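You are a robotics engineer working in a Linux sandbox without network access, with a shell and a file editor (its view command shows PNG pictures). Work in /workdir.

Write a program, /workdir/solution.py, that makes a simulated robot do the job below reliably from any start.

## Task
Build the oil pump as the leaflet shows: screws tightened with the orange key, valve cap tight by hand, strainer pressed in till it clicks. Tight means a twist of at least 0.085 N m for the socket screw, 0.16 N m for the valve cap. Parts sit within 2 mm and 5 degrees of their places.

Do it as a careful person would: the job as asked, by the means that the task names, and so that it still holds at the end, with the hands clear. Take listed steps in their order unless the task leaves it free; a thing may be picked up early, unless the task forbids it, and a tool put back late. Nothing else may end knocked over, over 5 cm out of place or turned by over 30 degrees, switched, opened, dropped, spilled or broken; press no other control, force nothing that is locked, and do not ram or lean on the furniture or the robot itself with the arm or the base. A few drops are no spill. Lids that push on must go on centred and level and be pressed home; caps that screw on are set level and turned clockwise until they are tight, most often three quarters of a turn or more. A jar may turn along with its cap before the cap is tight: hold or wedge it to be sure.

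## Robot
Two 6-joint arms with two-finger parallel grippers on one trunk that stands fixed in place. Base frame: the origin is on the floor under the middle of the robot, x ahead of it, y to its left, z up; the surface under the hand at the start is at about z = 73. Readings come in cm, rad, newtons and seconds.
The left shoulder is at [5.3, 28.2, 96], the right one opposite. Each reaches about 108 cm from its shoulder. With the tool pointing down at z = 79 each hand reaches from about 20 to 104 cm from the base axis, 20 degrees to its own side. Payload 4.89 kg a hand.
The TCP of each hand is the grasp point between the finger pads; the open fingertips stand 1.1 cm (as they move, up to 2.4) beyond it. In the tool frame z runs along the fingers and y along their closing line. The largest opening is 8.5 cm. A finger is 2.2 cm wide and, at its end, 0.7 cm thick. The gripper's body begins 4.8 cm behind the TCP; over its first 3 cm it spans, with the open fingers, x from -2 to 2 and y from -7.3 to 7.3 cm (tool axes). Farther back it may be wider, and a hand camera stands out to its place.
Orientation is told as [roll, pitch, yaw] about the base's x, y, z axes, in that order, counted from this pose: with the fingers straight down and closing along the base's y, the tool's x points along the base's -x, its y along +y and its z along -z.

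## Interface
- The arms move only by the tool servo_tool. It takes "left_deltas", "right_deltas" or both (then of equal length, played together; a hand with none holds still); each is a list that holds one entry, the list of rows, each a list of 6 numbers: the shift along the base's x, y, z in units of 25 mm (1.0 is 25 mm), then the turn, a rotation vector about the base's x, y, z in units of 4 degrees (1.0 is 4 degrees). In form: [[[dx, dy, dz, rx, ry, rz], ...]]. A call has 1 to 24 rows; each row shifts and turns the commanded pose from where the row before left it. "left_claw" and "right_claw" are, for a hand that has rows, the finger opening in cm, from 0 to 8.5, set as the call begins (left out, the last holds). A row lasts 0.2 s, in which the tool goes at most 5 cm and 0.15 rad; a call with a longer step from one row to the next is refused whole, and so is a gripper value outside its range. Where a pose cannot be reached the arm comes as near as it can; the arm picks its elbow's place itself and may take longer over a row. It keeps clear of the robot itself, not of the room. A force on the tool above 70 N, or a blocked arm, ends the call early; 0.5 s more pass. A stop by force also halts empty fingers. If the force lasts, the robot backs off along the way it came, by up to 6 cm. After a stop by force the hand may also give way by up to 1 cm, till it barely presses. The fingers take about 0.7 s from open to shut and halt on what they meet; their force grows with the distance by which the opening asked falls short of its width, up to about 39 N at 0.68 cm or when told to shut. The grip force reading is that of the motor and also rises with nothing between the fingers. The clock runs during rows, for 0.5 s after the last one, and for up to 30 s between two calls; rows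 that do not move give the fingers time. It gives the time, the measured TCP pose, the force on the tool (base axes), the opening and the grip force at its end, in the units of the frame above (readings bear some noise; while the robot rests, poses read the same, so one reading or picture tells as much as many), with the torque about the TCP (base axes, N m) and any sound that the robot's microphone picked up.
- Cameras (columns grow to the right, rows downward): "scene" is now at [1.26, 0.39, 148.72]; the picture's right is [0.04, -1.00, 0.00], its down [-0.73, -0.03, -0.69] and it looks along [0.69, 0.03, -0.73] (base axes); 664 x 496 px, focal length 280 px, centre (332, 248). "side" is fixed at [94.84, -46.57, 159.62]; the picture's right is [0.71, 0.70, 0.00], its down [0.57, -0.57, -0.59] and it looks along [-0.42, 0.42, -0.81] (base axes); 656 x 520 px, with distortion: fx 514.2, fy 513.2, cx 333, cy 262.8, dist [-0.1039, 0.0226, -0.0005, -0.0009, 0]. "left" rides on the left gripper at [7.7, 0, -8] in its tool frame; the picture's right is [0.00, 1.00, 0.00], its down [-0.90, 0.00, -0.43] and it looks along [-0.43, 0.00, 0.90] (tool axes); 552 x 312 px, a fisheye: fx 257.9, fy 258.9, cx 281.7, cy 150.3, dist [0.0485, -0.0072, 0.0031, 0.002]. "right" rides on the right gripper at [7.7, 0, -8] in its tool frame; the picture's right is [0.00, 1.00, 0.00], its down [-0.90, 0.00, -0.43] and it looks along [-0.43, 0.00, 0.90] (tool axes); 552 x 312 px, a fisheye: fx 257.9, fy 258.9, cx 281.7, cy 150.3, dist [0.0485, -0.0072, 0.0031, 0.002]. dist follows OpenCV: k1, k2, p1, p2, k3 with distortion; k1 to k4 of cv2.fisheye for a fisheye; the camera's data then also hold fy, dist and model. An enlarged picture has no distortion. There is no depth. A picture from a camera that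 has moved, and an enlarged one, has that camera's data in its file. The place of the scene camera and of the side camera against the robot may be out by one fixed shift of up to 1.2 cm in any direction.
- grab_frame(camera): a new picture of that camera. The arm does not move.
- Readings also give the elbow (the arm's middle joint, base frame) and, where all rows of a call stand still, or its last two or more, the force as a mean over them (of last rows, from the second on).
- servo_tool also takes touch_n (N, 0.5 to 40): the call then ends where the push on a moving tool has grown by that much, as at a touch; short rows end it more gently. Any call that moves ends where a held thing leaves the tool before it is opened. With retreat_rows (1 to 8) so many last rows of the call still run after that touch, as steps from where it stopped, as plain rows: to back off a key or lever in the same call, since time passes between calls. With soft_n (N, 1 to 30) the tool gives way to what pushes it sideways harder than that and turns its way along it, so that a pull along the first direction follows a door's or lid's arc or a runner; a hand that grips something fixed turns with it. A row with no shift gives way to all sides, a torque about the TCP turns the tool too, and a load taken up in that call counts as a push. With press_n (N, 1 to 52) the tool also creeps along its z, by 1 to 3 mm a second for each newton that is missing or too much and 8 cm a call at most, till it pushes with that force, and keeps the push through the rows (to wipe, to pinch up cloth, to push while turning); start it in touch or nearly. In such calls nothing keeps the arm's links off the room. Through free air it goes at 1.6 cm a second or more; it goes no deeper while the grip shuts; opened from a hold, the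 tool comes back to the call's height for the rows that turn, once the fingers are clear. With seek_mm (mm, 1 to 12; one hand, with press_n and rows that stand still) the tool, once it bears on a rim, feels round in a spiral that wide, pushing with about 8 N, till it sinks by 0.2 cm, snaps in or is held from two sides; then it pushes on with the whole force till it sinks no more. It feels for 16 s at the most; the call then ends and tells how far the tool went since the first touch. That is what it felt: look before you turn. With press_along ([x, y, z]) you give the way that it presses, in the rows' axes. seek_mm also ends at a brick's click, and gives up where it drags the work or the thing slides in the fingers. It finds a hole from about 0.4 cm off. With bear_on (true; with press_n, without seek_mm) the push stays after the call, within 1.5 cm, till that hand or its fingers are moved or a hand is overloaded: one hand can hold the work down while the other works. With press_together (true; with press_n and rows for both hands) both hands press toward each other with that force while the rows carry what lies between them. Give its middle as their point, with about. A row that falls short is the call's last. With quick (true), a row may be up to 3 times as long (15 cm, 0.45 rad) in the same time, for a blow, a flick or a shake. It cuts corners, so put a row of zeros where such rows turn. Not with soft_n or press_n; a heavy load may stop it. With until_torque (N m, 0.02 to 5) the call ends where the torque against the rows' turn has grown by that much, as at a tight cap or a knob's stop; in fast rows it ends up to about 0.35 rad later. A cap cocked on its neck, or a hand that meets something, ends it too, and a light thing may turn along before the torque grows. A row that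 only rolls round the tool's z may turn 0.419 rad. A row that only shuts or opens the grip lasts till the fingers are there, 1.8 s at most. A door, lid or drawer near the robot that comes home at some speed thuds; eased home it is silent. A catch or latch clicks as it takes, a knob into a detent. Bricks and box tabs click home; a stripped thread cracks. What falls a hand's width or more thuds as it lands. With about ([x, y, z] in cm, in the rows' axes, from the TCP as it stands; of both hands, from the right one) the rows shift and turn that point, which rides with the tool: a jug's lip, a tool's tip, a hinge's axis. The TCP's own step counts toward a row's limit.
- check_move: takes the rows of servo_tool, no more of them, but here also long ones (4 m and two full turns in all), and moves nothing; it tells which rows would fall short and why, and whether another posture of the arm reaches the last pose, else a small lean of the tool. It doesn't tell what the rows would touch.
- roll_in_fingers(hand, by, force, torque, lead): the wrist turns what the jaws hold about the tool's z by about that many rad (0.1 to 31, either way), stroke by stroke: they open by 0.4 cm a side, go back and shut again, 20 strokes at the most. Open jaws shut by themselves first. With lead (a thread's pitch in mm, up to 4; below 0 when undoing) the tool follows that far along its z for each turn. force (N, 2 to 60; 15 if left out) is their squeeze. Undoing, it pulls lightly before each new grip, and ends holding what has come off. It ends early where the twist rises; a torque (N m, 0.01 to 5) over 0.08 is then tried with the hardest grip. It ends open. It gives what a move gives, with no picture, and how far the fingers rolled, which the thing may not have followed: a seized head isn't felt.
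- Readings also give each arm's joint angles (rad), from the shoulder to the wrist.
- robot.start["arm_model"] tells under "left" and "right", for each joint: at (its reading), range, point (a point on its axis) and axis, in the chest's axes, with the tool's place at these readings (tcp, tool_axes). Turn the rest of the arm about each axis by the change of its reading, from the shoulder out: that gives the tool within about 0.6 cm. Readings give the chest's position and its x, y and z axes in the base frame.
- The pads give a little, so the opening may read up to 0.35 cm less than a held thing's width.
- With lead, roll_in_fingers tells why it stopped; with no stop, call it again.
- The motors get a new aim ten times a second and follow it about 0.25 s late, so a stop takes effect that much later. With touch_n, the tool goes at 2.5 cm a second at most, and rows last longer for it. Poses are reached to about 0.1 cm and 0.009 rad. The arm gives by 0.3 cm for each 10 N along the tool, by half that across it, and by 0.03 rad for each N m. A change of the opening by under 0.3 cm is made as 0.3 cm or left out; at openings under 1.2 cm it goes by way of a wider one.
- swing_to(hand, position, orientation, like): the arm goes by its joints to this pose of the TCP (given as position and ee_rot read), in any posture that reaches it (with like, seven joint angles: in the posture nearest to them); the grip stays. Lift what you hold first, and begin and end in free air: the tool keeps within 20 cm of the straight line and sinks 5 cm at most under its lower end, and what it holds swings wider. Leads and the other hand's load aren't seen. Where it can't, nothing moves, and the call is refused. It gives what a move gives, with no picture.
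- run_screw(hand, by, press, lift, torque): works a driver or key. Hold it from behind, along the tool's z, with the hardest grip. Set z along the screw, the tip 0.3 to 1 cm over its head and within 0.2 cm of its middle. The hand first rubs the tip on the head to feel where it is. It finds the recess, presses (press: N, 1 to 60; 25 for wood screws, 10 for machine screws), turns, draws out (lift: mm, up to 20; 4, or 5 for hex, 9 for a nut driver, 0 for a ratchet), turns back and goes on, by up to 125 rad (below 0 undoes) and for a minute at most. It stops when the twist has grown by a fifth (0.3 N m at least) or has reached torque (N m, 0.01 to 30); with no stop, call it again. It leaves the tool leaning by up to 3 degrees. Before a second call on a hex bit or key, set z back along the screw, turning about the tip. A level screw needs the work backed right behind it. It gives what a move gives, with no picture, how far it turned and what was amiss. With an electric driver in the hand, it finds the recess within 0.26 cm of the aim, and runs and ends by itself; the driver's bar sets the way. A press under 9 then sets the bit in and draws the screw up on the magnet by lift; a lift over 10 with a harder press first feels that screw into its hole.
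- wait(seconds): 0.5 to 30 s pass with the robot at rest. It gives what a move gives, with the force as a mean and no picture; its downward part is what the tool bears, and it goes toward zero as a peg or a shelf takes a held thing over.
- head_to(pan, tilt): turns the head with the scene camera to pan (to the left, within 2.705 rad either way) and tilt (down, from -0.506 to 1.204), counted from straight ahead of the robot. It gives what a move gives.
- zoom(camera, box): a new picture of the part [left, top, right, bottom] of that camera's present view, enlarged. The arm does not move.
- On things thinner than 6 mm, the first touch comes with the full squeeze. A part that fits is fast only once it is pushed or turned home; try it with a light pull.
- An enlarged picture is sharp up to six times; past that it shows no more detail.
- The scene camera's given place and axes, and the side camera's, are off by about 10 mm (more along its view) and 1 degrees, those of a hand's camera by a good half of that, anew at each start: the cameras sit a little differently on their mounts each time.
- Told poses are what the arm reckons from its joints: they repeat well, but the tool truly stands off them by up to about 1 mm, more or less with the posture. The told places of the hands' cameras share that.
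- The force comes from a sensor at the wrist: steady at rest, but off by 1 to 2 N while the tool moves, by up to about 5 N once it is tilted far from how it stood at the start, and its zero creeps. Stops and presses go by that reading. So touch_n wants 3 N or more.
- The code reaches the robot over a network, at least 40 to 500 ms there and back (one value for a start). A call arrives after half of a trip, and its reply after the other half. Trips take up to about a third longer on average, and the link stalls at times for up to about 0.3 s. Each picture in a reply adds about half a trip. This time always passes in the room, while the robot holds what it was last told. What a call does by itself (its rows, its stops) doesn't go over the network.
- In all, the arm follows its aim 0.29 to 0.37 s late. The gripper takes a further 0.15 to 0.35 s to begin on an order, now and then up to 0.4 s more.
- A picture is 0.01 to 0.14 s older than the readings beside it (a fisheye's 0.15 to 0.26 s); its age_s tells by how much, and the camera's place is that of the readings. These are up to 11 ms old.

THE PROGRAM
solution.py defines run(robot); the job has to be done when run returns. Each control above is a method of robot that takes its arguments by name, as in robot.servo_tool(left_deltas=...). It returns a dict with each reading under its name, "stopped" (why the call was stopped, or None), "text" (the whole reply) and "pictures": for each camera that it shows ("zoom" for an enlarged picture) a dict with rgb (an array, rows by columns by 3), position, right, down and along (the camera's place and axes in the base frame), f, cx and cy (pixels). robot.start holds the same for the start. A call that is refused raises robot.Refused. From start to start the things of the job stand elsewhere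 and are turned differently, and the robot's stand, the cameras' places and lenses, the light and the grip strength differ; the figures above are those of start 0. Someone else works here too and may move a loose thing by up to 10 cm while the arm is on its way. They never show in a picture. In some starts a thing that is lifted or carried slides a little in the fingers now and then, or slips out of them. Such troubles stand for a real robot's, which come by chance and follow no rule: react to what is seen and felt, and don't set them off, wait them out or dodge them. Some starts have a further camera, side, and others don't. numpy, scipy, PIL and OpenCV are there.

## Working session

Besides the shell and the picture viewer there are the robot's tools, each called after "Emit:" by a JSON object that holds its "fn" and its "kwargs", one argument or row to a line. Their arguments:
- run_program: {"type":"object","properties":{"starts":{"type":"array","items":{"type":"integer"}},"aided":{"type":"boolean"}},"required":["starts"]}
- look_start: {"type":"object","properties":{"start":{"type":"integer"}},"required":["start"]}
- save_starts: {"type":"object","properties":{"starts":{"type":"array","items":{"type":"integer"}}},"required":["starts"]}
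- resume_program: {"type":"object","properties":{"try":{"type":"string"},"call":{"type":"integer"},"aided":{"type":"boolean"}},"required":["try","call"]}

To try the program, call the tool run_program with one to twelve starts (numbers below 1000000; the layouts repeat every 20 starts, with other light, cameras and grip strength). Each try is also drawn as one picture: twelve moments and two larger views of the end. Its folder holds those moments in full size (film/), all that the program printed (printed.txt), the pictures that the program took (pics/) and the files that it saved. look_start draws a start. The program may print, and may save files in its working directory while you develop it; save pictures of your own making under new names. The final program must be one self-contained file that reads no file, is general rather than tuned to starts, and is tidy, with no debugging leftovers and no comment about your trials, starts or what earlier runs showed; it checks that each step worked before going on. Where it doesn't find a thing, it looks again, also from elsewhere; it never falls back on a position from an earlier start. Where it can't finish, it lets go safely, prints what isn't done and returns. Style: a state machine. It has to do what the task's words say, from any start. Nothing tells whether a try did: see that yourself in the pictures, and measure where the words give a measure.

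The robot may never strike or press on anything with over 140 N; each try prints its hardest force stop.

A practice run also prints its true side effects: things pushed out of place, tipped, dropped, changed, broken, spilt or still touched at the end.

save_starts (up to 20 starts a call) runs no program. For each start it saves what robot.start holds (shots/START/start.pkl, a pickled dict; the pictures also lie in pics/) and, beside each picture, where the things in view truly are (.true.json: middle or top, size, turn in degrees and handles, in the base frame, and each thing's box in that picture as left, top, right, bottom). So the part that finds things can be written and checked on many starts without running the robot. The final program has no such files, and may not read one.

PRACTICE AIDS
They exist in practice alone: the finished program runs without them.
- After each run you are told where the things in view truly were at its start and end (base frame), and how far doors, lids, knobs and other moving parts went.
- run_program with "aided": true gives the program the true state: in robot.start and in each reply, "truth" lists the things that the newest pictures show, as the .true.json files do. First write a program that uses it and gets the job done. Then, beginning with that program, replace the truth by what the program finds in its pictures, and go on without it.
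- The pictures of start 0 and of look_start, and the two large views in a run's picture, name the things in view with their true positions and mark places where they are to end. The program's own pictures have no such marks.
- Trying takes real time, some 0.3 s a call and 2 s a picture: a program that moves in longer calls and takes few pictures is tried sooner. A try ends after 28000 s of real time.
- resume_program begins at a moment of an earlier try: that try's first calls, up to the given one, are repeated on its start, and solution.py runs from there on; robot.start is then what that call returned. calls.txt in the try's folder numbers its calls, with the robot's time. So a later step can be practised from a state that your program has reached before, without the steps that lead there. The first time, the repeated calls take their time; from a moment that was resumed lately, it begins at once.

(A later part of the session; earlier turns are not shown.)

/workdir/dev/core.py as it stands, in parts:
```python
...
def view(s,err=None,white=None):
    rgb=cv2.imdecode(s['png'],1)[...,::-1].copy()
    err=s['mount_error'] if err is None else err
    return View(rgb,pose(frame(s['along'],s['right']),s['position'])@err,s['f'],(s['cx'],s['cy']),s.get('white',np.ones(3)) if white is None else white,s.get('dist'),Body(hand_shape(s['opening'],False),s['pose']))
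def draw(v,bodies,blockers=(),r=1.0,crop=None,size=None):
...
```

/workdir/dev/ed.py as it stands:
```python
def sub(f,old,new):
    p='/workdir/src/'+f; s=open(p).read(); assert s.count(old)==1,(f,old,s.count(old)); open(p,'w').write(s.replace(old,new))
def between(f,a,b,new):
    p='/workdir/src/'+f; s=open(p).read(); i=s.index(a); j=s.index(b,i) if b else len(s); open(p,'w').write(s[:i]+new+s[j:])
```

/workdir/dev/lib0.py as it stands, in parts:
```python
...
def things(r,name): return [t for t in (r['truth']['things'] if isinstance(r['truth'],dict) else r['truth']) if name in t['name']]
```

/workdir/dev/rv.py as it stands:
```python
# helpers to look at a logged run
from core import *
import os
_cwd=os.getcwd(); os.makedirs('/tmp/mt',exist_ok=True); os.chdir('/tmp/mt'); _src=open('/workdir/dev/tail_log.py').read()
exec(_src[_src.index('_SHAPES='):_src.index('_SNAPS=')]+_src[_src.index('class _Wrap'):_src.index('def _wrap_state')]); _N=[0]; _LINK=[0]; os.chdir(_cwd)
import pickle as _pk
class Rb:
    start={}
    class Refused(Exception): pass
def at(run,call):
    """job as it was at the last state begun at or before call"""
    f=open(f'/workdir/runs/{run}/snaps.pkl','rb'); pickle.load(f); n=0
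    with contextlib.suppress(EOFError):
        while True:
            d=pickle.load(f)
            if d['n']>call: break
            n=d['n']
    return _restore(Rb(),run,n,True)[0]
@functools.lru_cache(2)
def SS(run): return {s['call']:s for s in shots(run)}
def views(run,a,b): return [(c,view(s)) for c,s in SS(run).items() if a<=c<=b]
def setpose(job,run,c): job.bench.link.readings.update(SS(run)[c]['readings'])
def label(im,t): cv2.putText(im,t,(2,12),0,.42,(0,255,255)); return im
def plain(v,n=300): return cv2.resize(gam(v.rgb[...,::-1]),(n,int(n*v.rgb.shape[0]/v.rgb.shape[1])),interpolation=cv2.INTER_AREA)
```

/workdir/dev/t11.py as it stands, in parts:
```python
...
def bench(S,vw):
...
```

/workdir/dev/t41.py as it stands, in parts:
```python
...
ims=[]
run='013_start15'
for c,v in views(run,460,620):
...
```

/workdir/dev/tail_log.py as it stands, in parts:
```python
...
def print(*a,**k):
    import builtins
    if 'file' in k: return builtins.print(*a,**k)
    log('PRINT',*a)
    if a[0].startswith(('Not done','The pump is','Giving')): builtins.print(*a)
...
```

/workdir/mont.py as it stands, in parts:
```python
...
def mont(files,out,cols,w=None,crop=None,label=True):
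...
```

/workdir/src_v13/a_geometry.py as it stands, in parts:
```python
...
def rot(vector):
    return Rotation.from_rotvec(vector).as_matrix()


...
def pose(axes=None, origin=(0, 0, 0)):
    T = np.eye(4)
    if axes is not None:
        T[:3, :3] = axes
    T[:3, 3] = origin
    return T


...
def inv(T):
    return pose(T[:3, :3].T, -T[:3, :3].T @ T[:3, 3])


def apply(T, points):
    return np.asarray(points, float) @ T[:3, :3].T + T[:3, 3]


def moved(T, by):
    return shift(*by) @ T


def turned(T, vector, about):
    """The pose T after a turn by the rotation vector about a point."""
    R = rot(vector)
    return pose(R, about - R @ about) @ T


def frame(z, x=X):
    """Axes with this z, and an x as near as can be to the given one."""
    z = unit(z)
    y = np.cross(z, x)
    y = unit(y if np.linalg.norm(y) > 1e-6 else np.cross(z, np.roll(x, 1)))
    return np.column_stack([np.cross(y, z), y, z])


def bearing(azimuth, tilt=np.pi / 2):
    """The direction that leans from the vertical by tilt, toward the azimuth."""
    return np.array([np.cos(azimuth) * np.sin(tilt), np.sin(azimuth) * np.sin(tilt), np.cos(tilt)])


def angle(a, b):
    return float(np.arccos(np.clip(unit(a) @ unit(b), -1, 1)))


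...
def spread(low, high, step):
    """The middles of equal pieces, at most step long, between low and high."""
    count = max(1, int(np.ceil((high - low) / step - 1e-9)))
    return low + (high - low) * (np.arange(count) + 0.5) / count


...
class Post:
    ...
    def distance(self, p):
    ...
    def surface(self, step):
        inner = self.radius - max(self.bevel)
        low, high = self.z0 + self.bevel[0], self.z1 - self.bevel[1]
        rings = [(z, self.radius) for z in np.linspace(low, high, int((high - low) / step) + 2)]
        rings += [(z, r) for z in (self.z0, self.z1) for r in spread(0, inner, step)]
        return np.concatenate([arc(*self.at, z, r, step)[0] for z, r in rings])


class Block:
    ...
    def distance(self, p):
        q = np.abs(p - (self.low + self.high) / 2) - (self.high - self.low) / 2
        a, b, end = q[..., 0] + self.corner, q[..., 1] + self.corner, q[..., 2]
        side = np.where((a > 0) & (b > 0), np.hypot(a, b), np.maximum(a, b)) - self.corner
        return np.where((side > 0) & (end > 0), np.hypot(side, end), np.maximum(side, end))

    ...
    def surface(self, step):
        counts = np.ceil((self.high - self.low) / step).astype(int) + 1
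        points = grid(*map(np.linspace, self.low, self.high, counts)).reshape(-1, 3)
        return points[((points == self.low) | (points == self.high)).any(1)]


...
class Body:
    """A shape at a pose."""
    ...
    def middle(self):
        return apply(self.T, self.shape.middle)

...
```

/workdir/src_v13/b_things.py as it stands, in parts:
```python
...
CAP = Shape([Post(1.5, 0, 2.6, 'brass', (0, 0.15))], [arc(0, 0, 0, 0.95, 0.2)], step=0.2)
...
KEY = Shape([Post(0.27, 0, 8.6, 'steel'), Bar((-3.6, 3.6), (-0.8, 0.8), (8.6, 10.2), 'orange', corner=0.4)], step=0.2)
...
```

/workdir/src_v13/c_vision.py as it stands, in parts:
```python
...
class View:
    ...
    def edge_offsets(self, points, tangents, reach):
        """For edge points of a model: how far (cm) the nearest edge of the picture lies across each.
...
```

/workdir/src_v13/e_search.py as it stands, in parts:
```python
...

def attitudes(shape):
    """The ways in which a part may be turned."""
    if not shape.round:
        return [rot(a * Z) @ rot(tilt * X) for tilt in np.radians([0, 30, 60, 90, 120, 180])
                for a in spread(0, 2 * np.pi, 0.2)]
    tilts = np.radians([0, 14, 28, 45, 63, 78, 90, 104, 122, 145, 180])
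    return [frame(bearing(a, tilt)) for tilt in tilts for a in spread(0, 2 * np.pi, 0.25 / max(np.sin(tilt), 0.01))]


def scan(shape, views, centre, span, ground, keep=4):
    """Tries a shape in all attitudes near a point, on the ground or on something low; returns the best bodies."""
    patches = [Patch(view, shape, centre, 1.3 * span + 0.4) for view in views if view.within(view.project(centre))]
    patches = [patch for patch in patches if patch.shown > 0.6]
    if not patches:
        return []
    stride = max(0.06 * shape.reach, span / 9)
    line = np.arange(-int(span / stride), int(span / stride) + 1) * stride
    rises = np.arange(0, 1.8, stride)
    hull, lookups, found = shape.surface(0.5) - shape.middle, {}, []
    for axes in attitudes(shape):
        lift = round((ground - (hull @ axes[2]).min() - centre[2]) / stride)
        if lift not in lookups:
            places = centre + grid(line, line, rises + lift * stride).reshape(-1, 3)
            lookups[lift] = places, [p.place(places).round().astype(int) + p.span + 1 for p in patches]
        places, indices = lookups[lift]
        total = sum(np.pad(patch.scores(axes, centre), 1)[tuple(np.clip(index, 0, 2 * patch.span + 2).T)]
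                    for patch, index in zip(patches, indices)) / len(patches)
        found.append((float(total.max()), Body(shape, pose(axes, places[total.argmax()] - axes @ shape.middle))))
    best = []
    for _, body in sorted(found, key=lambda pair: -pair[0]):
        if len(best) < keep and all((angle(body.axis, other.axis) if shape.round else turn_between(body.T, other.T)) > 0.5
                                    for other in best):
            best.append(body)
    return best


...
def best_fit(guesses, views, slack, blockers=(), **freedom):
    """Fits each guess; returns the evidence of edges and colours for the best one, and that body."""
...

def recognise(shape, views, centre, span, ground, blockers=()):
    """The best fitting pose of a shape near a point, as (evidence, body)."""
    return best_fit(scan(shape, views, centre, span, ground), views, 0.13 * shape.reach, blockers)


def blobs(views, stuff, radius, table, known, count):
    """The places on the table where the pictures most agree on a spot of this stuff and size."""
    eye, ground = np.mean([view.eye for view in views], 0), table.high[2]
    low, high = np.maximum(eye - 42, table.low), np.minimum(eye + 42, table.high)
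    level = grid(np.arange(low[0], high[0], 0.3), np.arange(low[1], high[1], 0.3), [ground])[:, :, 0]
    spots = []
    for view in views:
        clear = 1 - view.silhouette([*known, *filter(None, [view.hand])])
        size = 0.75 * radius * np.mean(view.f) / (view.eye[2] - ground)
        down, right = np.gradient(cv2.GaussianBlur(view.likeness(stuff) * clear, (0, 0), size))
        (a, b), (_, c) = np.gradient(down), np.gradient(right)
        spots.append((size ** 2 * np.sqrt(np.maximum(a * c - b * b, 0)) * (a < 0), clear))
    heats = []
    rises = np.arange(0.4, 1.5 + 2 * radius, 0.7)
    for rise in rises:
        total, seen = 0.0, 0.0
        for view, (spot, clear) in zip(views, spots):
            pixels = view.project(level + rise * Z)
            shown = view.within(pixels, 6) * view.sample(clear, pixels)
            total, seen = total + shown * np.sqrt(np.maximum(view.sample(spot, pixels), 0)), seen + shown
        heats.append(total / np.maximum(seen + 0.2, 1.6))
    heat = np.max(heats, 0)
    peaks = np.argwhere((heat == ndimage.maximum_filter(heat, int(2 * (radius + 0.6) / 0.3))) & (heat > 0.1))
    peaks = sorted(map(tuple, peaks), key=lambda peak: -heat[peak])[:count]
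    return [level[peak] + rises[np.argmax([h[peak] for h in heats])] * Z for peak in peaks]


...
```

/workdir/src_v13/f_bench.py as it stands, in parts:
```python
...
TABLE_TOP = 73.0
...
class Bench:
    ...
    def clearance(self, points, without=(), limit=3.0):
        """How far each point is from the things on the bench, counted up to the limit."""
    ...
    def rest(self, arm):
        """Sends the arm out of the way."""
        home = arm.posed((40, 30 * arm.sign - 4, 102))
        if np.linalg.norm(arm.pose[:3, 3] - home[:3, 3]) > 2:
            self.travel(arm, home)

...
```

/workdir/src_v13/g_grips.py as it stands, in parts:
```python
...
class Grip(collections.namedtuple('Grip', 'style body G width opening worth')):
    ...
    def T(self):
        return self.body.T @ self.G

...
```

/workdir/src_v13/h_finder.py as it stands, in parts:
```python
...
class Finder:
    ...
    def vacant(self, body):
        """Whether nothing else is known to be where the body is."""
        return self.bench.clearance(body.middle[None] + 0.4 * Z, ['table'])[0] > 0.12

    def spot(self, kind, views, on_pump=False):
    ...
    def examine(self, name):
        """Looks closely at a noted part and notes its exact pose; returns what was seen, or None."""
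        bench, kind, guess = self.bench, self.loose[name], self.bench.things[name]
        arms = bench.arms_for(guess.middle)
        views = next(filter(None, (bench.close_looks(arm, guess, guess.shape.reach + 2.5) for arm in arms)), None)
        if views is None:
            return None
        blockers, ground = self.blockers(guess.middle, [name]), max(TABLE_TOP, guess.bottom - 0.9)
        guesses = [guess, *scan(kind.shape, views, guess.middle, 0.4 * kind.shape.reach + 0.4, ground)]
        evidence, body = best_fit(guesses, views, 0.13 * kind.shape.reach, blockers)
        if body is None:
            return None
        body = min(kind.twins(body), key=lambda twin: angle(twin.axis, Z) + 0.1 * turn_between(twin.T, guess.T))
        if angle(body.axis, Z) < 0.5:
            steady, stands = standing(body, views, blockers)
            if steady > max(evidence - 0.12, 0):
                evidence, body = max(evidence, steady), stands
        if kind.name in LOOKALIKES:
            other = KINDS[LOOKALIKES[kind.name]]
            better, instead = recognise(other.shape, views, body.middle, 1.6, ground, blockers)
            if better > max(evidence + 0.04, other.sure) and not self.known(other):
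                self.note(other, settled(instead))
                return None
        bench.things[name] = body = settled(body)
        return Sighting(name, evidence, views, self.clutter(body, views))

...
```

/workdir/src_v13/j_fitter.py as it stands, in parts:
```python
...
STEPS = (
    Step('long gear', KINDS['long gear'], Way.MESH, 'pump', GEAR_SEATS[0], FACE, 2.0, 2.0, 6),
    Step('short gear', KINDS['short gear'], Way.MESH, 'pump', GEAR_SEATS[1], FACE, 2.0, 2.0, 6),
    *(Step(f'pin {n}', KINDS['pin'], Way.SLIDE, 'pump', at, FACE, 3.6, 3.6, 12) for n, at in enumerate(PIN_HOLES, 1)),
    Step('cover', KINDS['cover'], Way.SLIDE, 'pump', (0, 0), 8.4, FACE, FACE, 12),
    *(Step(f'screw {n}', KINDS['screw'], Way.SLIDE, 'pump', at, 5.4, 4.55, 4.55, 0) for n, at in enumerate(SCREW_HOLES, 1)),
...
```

```bash
cd /workdir/dev && export OMP_NUM_THREADS=1 OPENBLAS_NUM_THREADS=1 && nproc && cat > t45.py <<'E'
from rv import *
from multiprocessing import Pool
S={s.title:s for s in STEPS}
def one(st):
    run=f'013_start{st}'; out=[]; ss=SS(run); calls=[c for c,s in ss.items() if s['tag'].endswith('OFFER') and c-1 in ss and ss[c-1]['tag']==s['tag'] and s['load'] is not None]
    for c in calls:
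        s=ss[c]; step=S[s['tag'][:-6]]; shape=step.kind.shape; v=view(s); part=Body(shape,s['pose']@s['load']); axes=s['pose'][:3,:3]
        about=(step.kind.top[1]+0.4)*Z; pads=apply(part.T,about); turn=0.05/shape.reach
        res=[]
        tl=min(0.2,0.6/shape.reach)
        for x,z,t in [(0,0,0),(0,.4,0),(0,.8,0),(0,-.4,0),(0,0,tl),(0,0,-tl),(.4,0,0),(-.4,0,0)]:
            g=part.at(moved(turned(part.T,t*axes[:,1],pads),axes@(x,0,z)))
            e,b=best_fit([g],[v],0.22,give=(0.15,0.05,0.12,0.3*turn,2*turn,0.01),axes=axes,about=about)
            if b is None: res.append((0,0,0,0,0)); continue
            L=inv(s['pose'])@b.T; d=L[:3,3]-s['load'][:3,3]
            res.append((e,d[0],d[2],np.degrees(np.arcsin(L[0,2])-np.arcsin(s['load'][0,2])),0))
        out.append((st,c,step.title,res))
    return out
if __name__=='__main__':
    with Pool(4) as p: R=sum(p.map(one,[5,8,10,11,14,15,18,19,22,37]),[])
    pickle.dump(R,open('own.pkl','wb'))
    by=collections.defaultdict(list)
    for st,c,t,res in R:
        b=max(res); by[t.split()[0] if 'tight' not in t else 'key'].append(res[0][0])
        if b[0]>res[0][0]+0.05 and (np.hypot(b[1],b[2])>0.2 or abs(b[3])>4): print(st,c,t,'base %.2f (%.2f %.2f %.0f)'%res[0][:4],'best %.2f (%.2f %.2f %.0f)'%b[:4])
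    for k,v in by.items(): print(k,len(v),np.percentile(v,[0,10,50,90]))
E
time python3 t45.py
```

```text
1
5 527 screw 1 tight base 1.19 (0.04 0.01 -0) best 1.26 (-0.91 -0.05 5)
5 555 screw 2 tight base 1.24 (-0.00 0.02 0) best 1.29 (-0.90 -0.07 5)
5 587 screw 2 tight base 1.21 (-0.02 0.01 0) best 1.32 (-0.92 -0.06 5)
5 596 screw 2 tight base 1.03 (0.01 0.04 0) best 1.32 (0.03 0.43 0)
5 599 screw 2 tight base 1.09 (0.11 0.04 -0) best 1.28 (-0.00 0.41 0)
5 605 screw 2 tight base 1.12 (0.00 0.01 0) best 1.33 (-0.12 0.38 -0)
5 608 screw 2 tight base 1.15 (0.04 0.03 0) best 1.29 (-0.08 0.38 0)
5 718 screw 3 tight base 1.19 (-0.01 0.03 0) best 1.24 (-0.89 -0.06 5)
5 724 screw 3 tight base 0.65 (-0.06 -0.02 -0) best 1.20 (0.02 0.85 0)
5 727 screw 3 tight base 0.70 (-0.03 -0.01 -0) best 1.29 (0.11 0.88 -0)
5 751 key back in its post base 1.10 (-0.05 0.02 0) best 1.15 (-0.92 -0.06 5)
8 74 long gear base 0.63 (-0.01 -0.05 -0) best 0.69 (0.07 -0.28 1)
8 449 screw 1 tight base 1.07 (0.03 0.03 0) best 1.30 (-0.88 -0.03 5)
8 452 screw 1 tight base 1.10 (-0.03 0.04 0) best 1.25 (-0.93 -0.03 5)
8 458 screw 1 tight base 1.17 (-0.03 0.07 0) best 1.27 (-0.93 -0.04 5)
8 461 screw 1 tight base 1.15 (-0.03 0.04 -0) best 1.28 (-0.15 0.36 -0)
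8 467 screw 1 tight base 1.15 (-0.02 0.04 0) best 1.28 (-0.92 -0.04 5)
8 470 screw 1 tight base 1.15 (0.03 0.04 -0) best 1.20 (-0.08 0.34 -0)
8 484 screw 2 tight base 1.02 (0.02 0.02 0) best 1.22 (-0.89 -0.03 5)
8 487 screw 2 tight base 1.06 (0.01 0.01 0) best 1.24 (-0.92 -0.03 5)
8 493 screw 2 tight base 1.04 (0.02 0.02 0) best 1.22 (-0.12 0.38 0)
8 502 screw 2 tight base 1.10 (0.00 0.05 0) best 1.25 (-0.92 -0.04 5)
8 505 screw 2 tight base 1.18 (-0.02 0.08 -0) best 1.29 (-0.94 -0.04 5)
8 519 screw 3 tight base 1.04 (-0.10 -0.01 0) best 1.25 (-0.83 -0.03 5)
8 528 screw 3 tight base 1.12 (-0.04 0.02 0) best 1.24 (-0.93 -0.06 5)
8 537 screw 3 tight base 1.16 (0.03 0.02 -0) best 1.23 (-0.91 -0.06 5)
8 540 screw 3 tight base 1.15 (-0.01 0.02 0) best 1.22 (-0.92 -0.06 5)
8 546 key back in its post base 1.03 (-0.08 0.01 -0) best 1.09 (-0.19 0.35 1)
8 549 key back in its post base 1.07 (0.01 0.04 -0) best 1.16 (-0.12 0.37 -0)
8 575 plunger base 0.50 (0.01 -0.02 -0) best 0.60 (-0.72 -0.10 11)
8 668 strainer base 0.74 (0.07 0.13 -1) best 0.98 (-0.19 0.38 0)
10 390 screw 1 tight base 0.96 (0.09 0.03 -0) best 1.12 (-0.06 0.38 -0)
10 408 screw 1 tight base 1.23 (0.02 0.02 -0) best 1.30 (-0.90 -0.05 5)
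10 424 screw 2 tight base 1.17 (-0.08 0.05 0) best 1.26 (-0.92 -0.06 5)
10 433 screw 2 tight base 1.21 (-0.06 0.05 0) best 1.28 (-0.92 -0.06 5)
10 461 screw 3 tight base 1.14 (-0.03 0.03 0) best 1.25 (-0.92 -0.03 5)
10 467 screw 3 tight base 1.22 (-0.02 0.06 0) best 1.29 (-0.93 -0.05 5)
14 626 screw 1 tight base 0.89 (-0.06 -0.01 0) best 1.35 (-0.01 0.81 0)
14 629 screw 1 tight base 0.95 (-0.08 -0.00 0) best 1.24 (-0.02 0.81 0)
14 717 screw 2 tight base 1.05 (-0.04 -0.01 0) best 1.18 (-0.17 0.34 0)
14 735 screw 2 tight base 1.03 (0.15 0.03 -0) best 1.21 (0.01 0.40 -0)
14 738 screw 2 tight base 1.07 (0.05 0.05 -0) best 1.23 (-0.08 0.36 -0)
14 913 valve cap base 0.54 (0.04 0.06 1) best 0.81 (-0.07 0.75 2)
14 916 valve cap base 0.58 (-0.03 0.07 1) best 0.83 (0.10 0.47 -0)
14 953 valve cap base 0.81 (-0.07 0.01 2) best 0.90 (-0.15 0.16 -3)
14 974 valve cap base 0.50 (0.07 0.05 -1) best 0.82 (-0.35 0.10 -2)
14 977 valve cap base 0.49 (0.04 0.02 -1) best 0.81 (0.07 -0.39 1)
14 1096 valve cap base 0.80 (0.10 0.05 1) best 0.89 (-0.16 0.27 3)
18 456 screw 1 tight base 1.08 (-0.04 0.00 0) best 1.14 (-0.15 0.38 0)
18 459 screw 1 tight base 1.12 (-0.06 0.01 0) best 1.20 (-0.19 0.37 0)
18 465 screw 1 tight base 1.01 (0.06 0.05 -0) best 1.21 (-0.06 0.36 -0)
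18 468 screw 1 tight base 1.01 (0.04 0.03 -0) best 1.21 (-0.09 0.37 -0)
18 474 screw 1 tight base 1.02 (-0.00 0.01 0) best 1.19 (-0.13 0.34 0)
18 477 screw 1 tight base 1.03 (-0.01 0.02 -0) best 1.20 (-0.13 0.34 -0)
18 556 screw 2 tight base 1.15 (-0.07 0.06 0) best 1.25 (-0.93 -0.03 5)
18 565 screw 2 tight base 0.86 (-0.03 0.00 0) best 1.31 (-0.03 0.77 -0)
18 568 screw 2 tight base 0.87 (-0.04 -0.01 0) best 1.22 (-0.02 0.78 -0)
18 574 screw 2 tight base 0.85 (-0.02 0.00 -0) best 1.25 (0.10 0.80 -0)
18 577 screw 2 tight base 0.89 (0.02 0.01 0) best 1.24 (0.17 0.81 -0)
18 591 screw 3 tight base 0.93 (-0.07 -0.00 -0) best 1.26 (-0.07 0.80 -0)
18 594 screw 3 tight base 0.96 (0.02 0.02 0) best 1.28 (0.05 0.82 -0)
18 644 screw 3 tight base 1.05 (0.02 0.03 0) best 1.13 (-0.89 -0.05 5)
18 653 screw 3 tight base 0.87 (0.10 0.03 -0) best 1.22 (-0.12 0.75 0)
18 656 screw 3 tight base 0.92 (-0.00 0.02 0) best 1.08 (-0.03 0.81 -0)
18 662 screw 3 tight base 0.98 (-0.00 0.02 0) best 1.14 (0.01 0.81 -0)
18 665 screw 3 tight base 0.96 (0.02 0.01 -0) best 1.07 (-0.02 0.41 -0)
18 671 key back in its post base 0.99 (0.02 -0.00 -0) best 1.11 (-0.00 0.80 -0)
18 674 key back in its post base 1.00 (0.12 0.00 -1) best 1.05 (-0.02 0.79 -0)
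19 358 screw 2 base 0.83 (-0.05 -0.04 0) best 1.08 (0.18 -0.33 -5)
22 432 screw 2 tight base 1.21 (-0.02 0.00 0) best 1.29 (-0.10 0.36 -0)
22 485 key back in its post base 1.05 (0.04 0.00 0) best 1.16 (-0.85 -0.04 5)
22 488 key back in its post base 1.08 (-0.04 0.01 0) best 1.15 (-0.95 -0.06 5)
37 479 screw 1 tight base 1.09 (0.01 0.06 0) best 1.22 (-0.91 -0.03 5)
37 497 screw 1 tight base 1.20 (-0.01 0.04 0) best 1.29 (-0.90 -0.06 5)
37 510 screw 2 tight base 1.17 (-0.09 0.06 0) best 1.25 (-0.92 -0.05 5)
37 537 screw 2 tight base 1.20 (-0.05 0.04 0) best 1.28 (-0.91 -0.06 5)
37 584 screw 3 tight base 1.18 (-0.02 0.02 0) best 1.26 (-0.91 -0.06 5)
37 733 strainer base 0.67 (-0.04 0.01 0) best 1.05 (-0.66 -0.12 11)
37 736 strainer base 0.64 (-0.04 -0.01 1) best 1.04 (-0.61 -0.12 11)
37 805 strainer base 0.75 (-0.01 -0.03 0) best 1.06 (-0.60 0.02 9)
37 808 strainer base 0.70 (-0.00 -0.02 0) best 1.01 (-0.61 0.04 9)
37 874 strainer base 0.69 (-0.07 0.02 1) best 1.09 (-0.63 -0.06 10)
37 877 strainer base 0.62 (-0.07 0.02 1) best 1.07 (-0.64 -0.08 10)
long 20 [0.53  0.633 0.713 0.793]
short 24 [0.749 0.821 0.904 0.979]
pin 42 [0.437 0.803 0.989 1.098]
cover 23 [1.111 1.128 1.229 1.259]
screw 52 [0.819 0.981 1.066 1.138]
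key 160 [0.649 0.995 1.186 1.287]
plunger 14 [0.38  0.497 0.634 0.752]
spring 15 [0.962 1.116 1.166 1.216]
valve 27 [0.489 0.565 0.837 1.057]
strainer 18 [0.618 0.66  0.929 1.027]
real	0m28.484s
user	0m53.522s
sys	0m1.753s
```

```bash
cd /workdir/dev && export OMP_NUM_THREADS=1 OPENBLAS_NUM_THREADS=1 && cat > t46.py <<'E'
from rv import *
ims=[]
for st,c in ((8,449),(10,408),(22,432)):
    s=SS(f'013_start{st}')[c]; v=view(s); part=Body(KEY,s['pose']@s['load']); print(s['load'][:3,3],v.rgb.shape)
    ims.append(label(cv2.resize(draw(v,[part],r=1.3),(460,460),interpolation=cv2.INTER_AREA),f'{st}:{c}'))
run='013_start8'
for c,s in SS(run).items():
    if s['tag']=='screw 1 tight MEASURE' or (s['tag']=='screw 1 tight PICK'):
        v=view(s); j=at(run,c); setpose(j,run,c)
        part=Body(KEY,j.arm.pose@SS(run)[449]['load']) if 'MEAS' in s['tag'] else [b for b in j.bench.things.values() if b.shape is KEY][0]
        ims.append(label(draw(v,[part],r=1.0,crop=1.0,size=460),f'{c}'))
mont(ims,'../v/a.png',3)
E
python3 t46.py
```

```text
[-0.067 -0.    10.868] (552, 552, 3)
[-0.009 -0.131 10.937] (552, 552, 3)
[-0.208 -0.086 10.713] (552, 552, 3)
```

View /workdir/v/a.png

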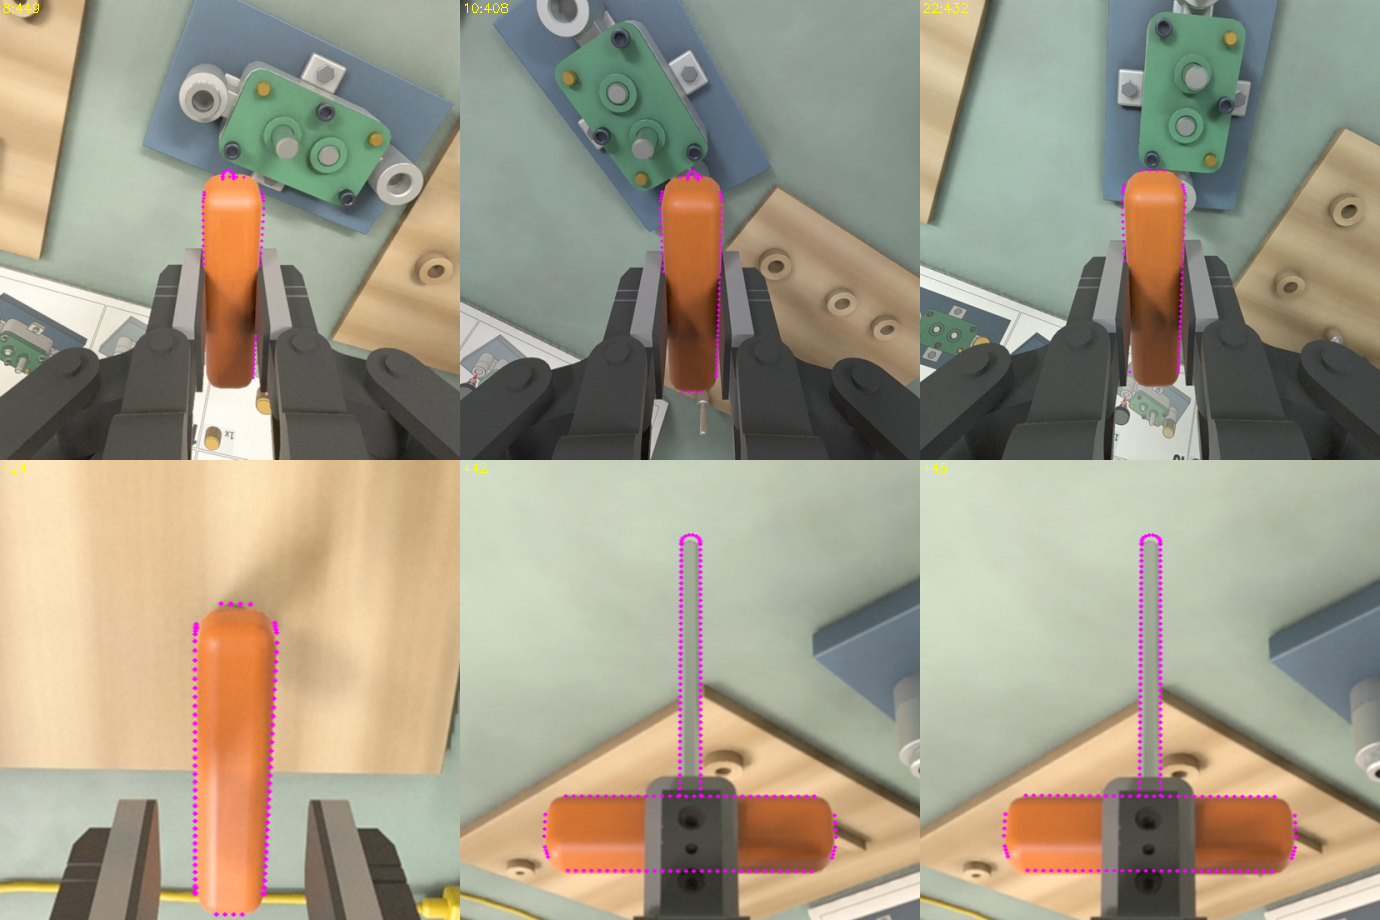

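```bash
cd /workdir/dev && cat > p1.py <<'E'
from ed import *
between('e_search.py','def attitudes(shape):','def scan(','''def attitudes(shape, odd=False):
    """The ways in which a part usually lies, or the odd ones in which it may have come to rest."""
    if shape.round:
        tilts = np.radians([0, 14, 28, 45, 63, 78, 90, 104, 122, 145, 180])
        return [frame(bearing(a, tilt)) for tilt in tilts for a in spread(0, 2 * np.pi, 0.25 / max(np.sin(tilt), 0.01))]
    leans = [(tilt, 0) for tilt in (0, 30, 60, 90, 120, 180)]
    if odd:
        leans = itertools.product((22, 46, 68, 95, 158), range(30, 180 if shape is KEY else 360, 30))
    return [rot(a * Z) @ rot(np.radians(tilt) * X) @ rot(np.radians(roll) * Z)
            for tilt, roll in leans for a in spread(0, 2 * np.pi, 0.2)]


''')
sub('e_search.py','def scan(shape, views, centre, span, ground, keep=4):','def scan(shape, views, centre, span, ground, odd=False, keep=4):')
sub('e_search.py','for axes in attitudes(shape):','for axes in attitudes(shape, odd):')
between('e_search.py','def recognise(','def blobs(','''def bore_down(cap, views):
    """The cap, turned end for end if the pictures show its bore at the other end."""
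    def bore(body):
        points, tangents = CAP.marks[0]
        votes = 0.0
        for view in views:
            if angle(view.eye - body.middle, -body.axis) < 1.3:
                offsets, weights, _ = view.edge_offsets(apply(body.T, points), tangents @ body.T[:3, :3].T, 0.15)
                votes += np.mean(weights * np.exp(-(offsets / 0.12) ** 2)) - 0.35
        return votes

    return max((cap, cap.at(cap.T @ turned(pose(), np.pi * X, CAP.middle))), key=bore)


def recognise(shape, views, centre, span, ground, blockers=(), hunches=()):
    """The best fitting pose of a shape near a point, as (evidence, body)."""
    slack = 0.13 * shape.reach
    evidence, body = best_fit([*hunches, *scan(shape, views, centre, span, ground)], views, slack, blockers)
    if body and not shape.round and evidence < 0.9:
        evidence, body = best_fit([body, *scan(shape, views, centre, span, ground, odd=True, keep=6)], views, slack, blockers)
    if body and shape is CAP:
        body = bore_down(body, views)
    return evidence, body


''')
sub('h_finder.py','''        return self.bench.clearance(body.middle[None] + 0.4 * Z, ['table'])[0] > 0.12
''','''        return self.bench.clearance(body.middle[None] + 0.4 * Z, ['table'])[0] > 0.12 and self.beside_pump(body)

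    def beside_pump(self, body):
        """Whether the body keeps out of the pump's foot, which has no openings."""
        points = apply(body.T, body.shape.surface(0.2))
        return self.bench.things['pump'].distance(points[points[:, 2] < TABLE_TOP + 1.7]).min(initial=0) > -0.45
''')
sub('h_finder.py','''        guesses = [guess, *scan(kind.shape, views, guess.middle, 0.4 * kind.shape.reach + 0.4, ground)]
        evidence, body = best_fit(guesses, views, 0.13 * kind.shape.reach, blockers)
        if body is None:
            return None
''','''        evidence, body = recognise(kind.shape, views, guess.middle, 0.4 * kind.shape.reach + 0.4, ground, blockers, [guess])
        if body is None or not self.beside_pump(body):
            return None
''')
E
python3 p1.py && export OMP_NUM_THREADS=1 OPENBLAS_NUM_THREADS=1 && cat > t47.py <<'E'
from rv import *
def votes(body,views):
    out=[]
    for b in (body,body.at(body.T@turned(pose(),np.pi*X,CAP.middle))):
        p,t=CAP.marks[0]; r=[]
        for v in views:
            if angle(v.eye-b.middle,-b.axis)<1.3:
                o,w,_=v.edge_offsets(apply(b.T,p),t@b.T[:3,:3].T,0.15); r.append(round(float(np.mean(w*np.exp(-(o/0.12)**2))),2))
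        out.append(r)
    return out
for st in (5,8,10,14,18,22,37):
    run=f'013_start{st}'; ss=SS(run)
    for c,s in ss.items():
        if s['tag']=='valve cap PICK':
            j=at(run,c); cap=[b for n,b in j.bench.things.items() if n.startswith('cap')][-1]
            vs=[v for _,v in views(run,c-12,c-1)][-3:]
            e,b=recognise(CAP,vs,cap.middle,1.3,max(73,cap.bottom-.9),(),[cap])
            print(st,c,'was',cap.axis,'now %.2f'%e,b.axis,votes(b,vs))
run='013_start15'
for a in (516,612):
    vs=[v for _,v in views(run,a,a+4)]; t=time.time()
    e,b=recognise(KEY,vs,np.array([52.4,5.9,75.0]),2.9,73); print(e,b.middle,b.T[:3,:3].T,b.bottom,time.time()-t)
E
python3 t47.py
```

```text
5 852 was [0. 0. 1.] now 0.83 [0.019 0.017 1.   ] [[], [0.06, 0.04, 0.07]]
8 631 was [-0.  0.  1.] now 0.87 [ 0.004 -0.008  1.   ] [[], [0.04, 0.03, 0.03]]
10 808 was [-0.  0.  1.] now 0.88 [ 0.014 -0.018  1.   ] [[], [0.09, 0.09, 0.11]]
14 853 was [ 1.    -0.006  0.012] now 0.91 [ 1.    -0.008  0.012] [[0.73, 0.77], []]
14 881 was [-0.  0.  1.] now 0.79 [ 0.031 -0.    -1.   ] [[0.64, 0.79, 0.74], []]
14 943 was [0. 0. 1.] now 0.76 [ 0.059 -0.001 -0.998] [[0.72, 0.82, 0.8], []]
14 1017 was [-0.805 -0.593 -0.01 ] now 0.92 [-0.805 -0.593 -0.011] [[], [0.05]]
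14 1036 was [-0.806 -0.592 -0.006] now 0.93 [-0.806 -0.592 -0.006] [[], [0.04]]
14 1065 was [-0.  0.  1.] now 0.76 [ 0.029 -0.004 -1.   ] [[0.72, 0.79, 0.76], []]
14 1125 was [ 0. -0.  1.] now 0.75 [ 0.055 -0.005 -0.998] [[0.69, 0.81, 0.8], []]
18 745 was [0. 0. 1.] now 0.90 [0.008 0.013 1.   ] [[], [0.2, 0.17, 0.19]]
22 559 was [-0.  0.  1.] now 0.99 [ 0.014 -0.004  1.   ] [[], [0.04, 0.04, 0.06]]
37 681 was [-0.  0.  1.] now 0.90 [ 0.013 -0.003  1.   ] [[], [0.11, 0.09, 0.1]]
0.9098870526096232 [52.617  5.799 75.104] [[-0.35   0.131  0.928]
 [-0.36  -0.933 -0.004]
 [ 0.865 -0.336  0.374]] 72.95346034369544 5.083766937255859
0.8811588348855275 [52.642  5.812 75.049] [[-0.344  0.132  0.93 ]
 [-0.364 -0.931 -0.002]
 [ 0.866 -0.339  0.368]] 72.92481611263337 2.0621559619903564
```

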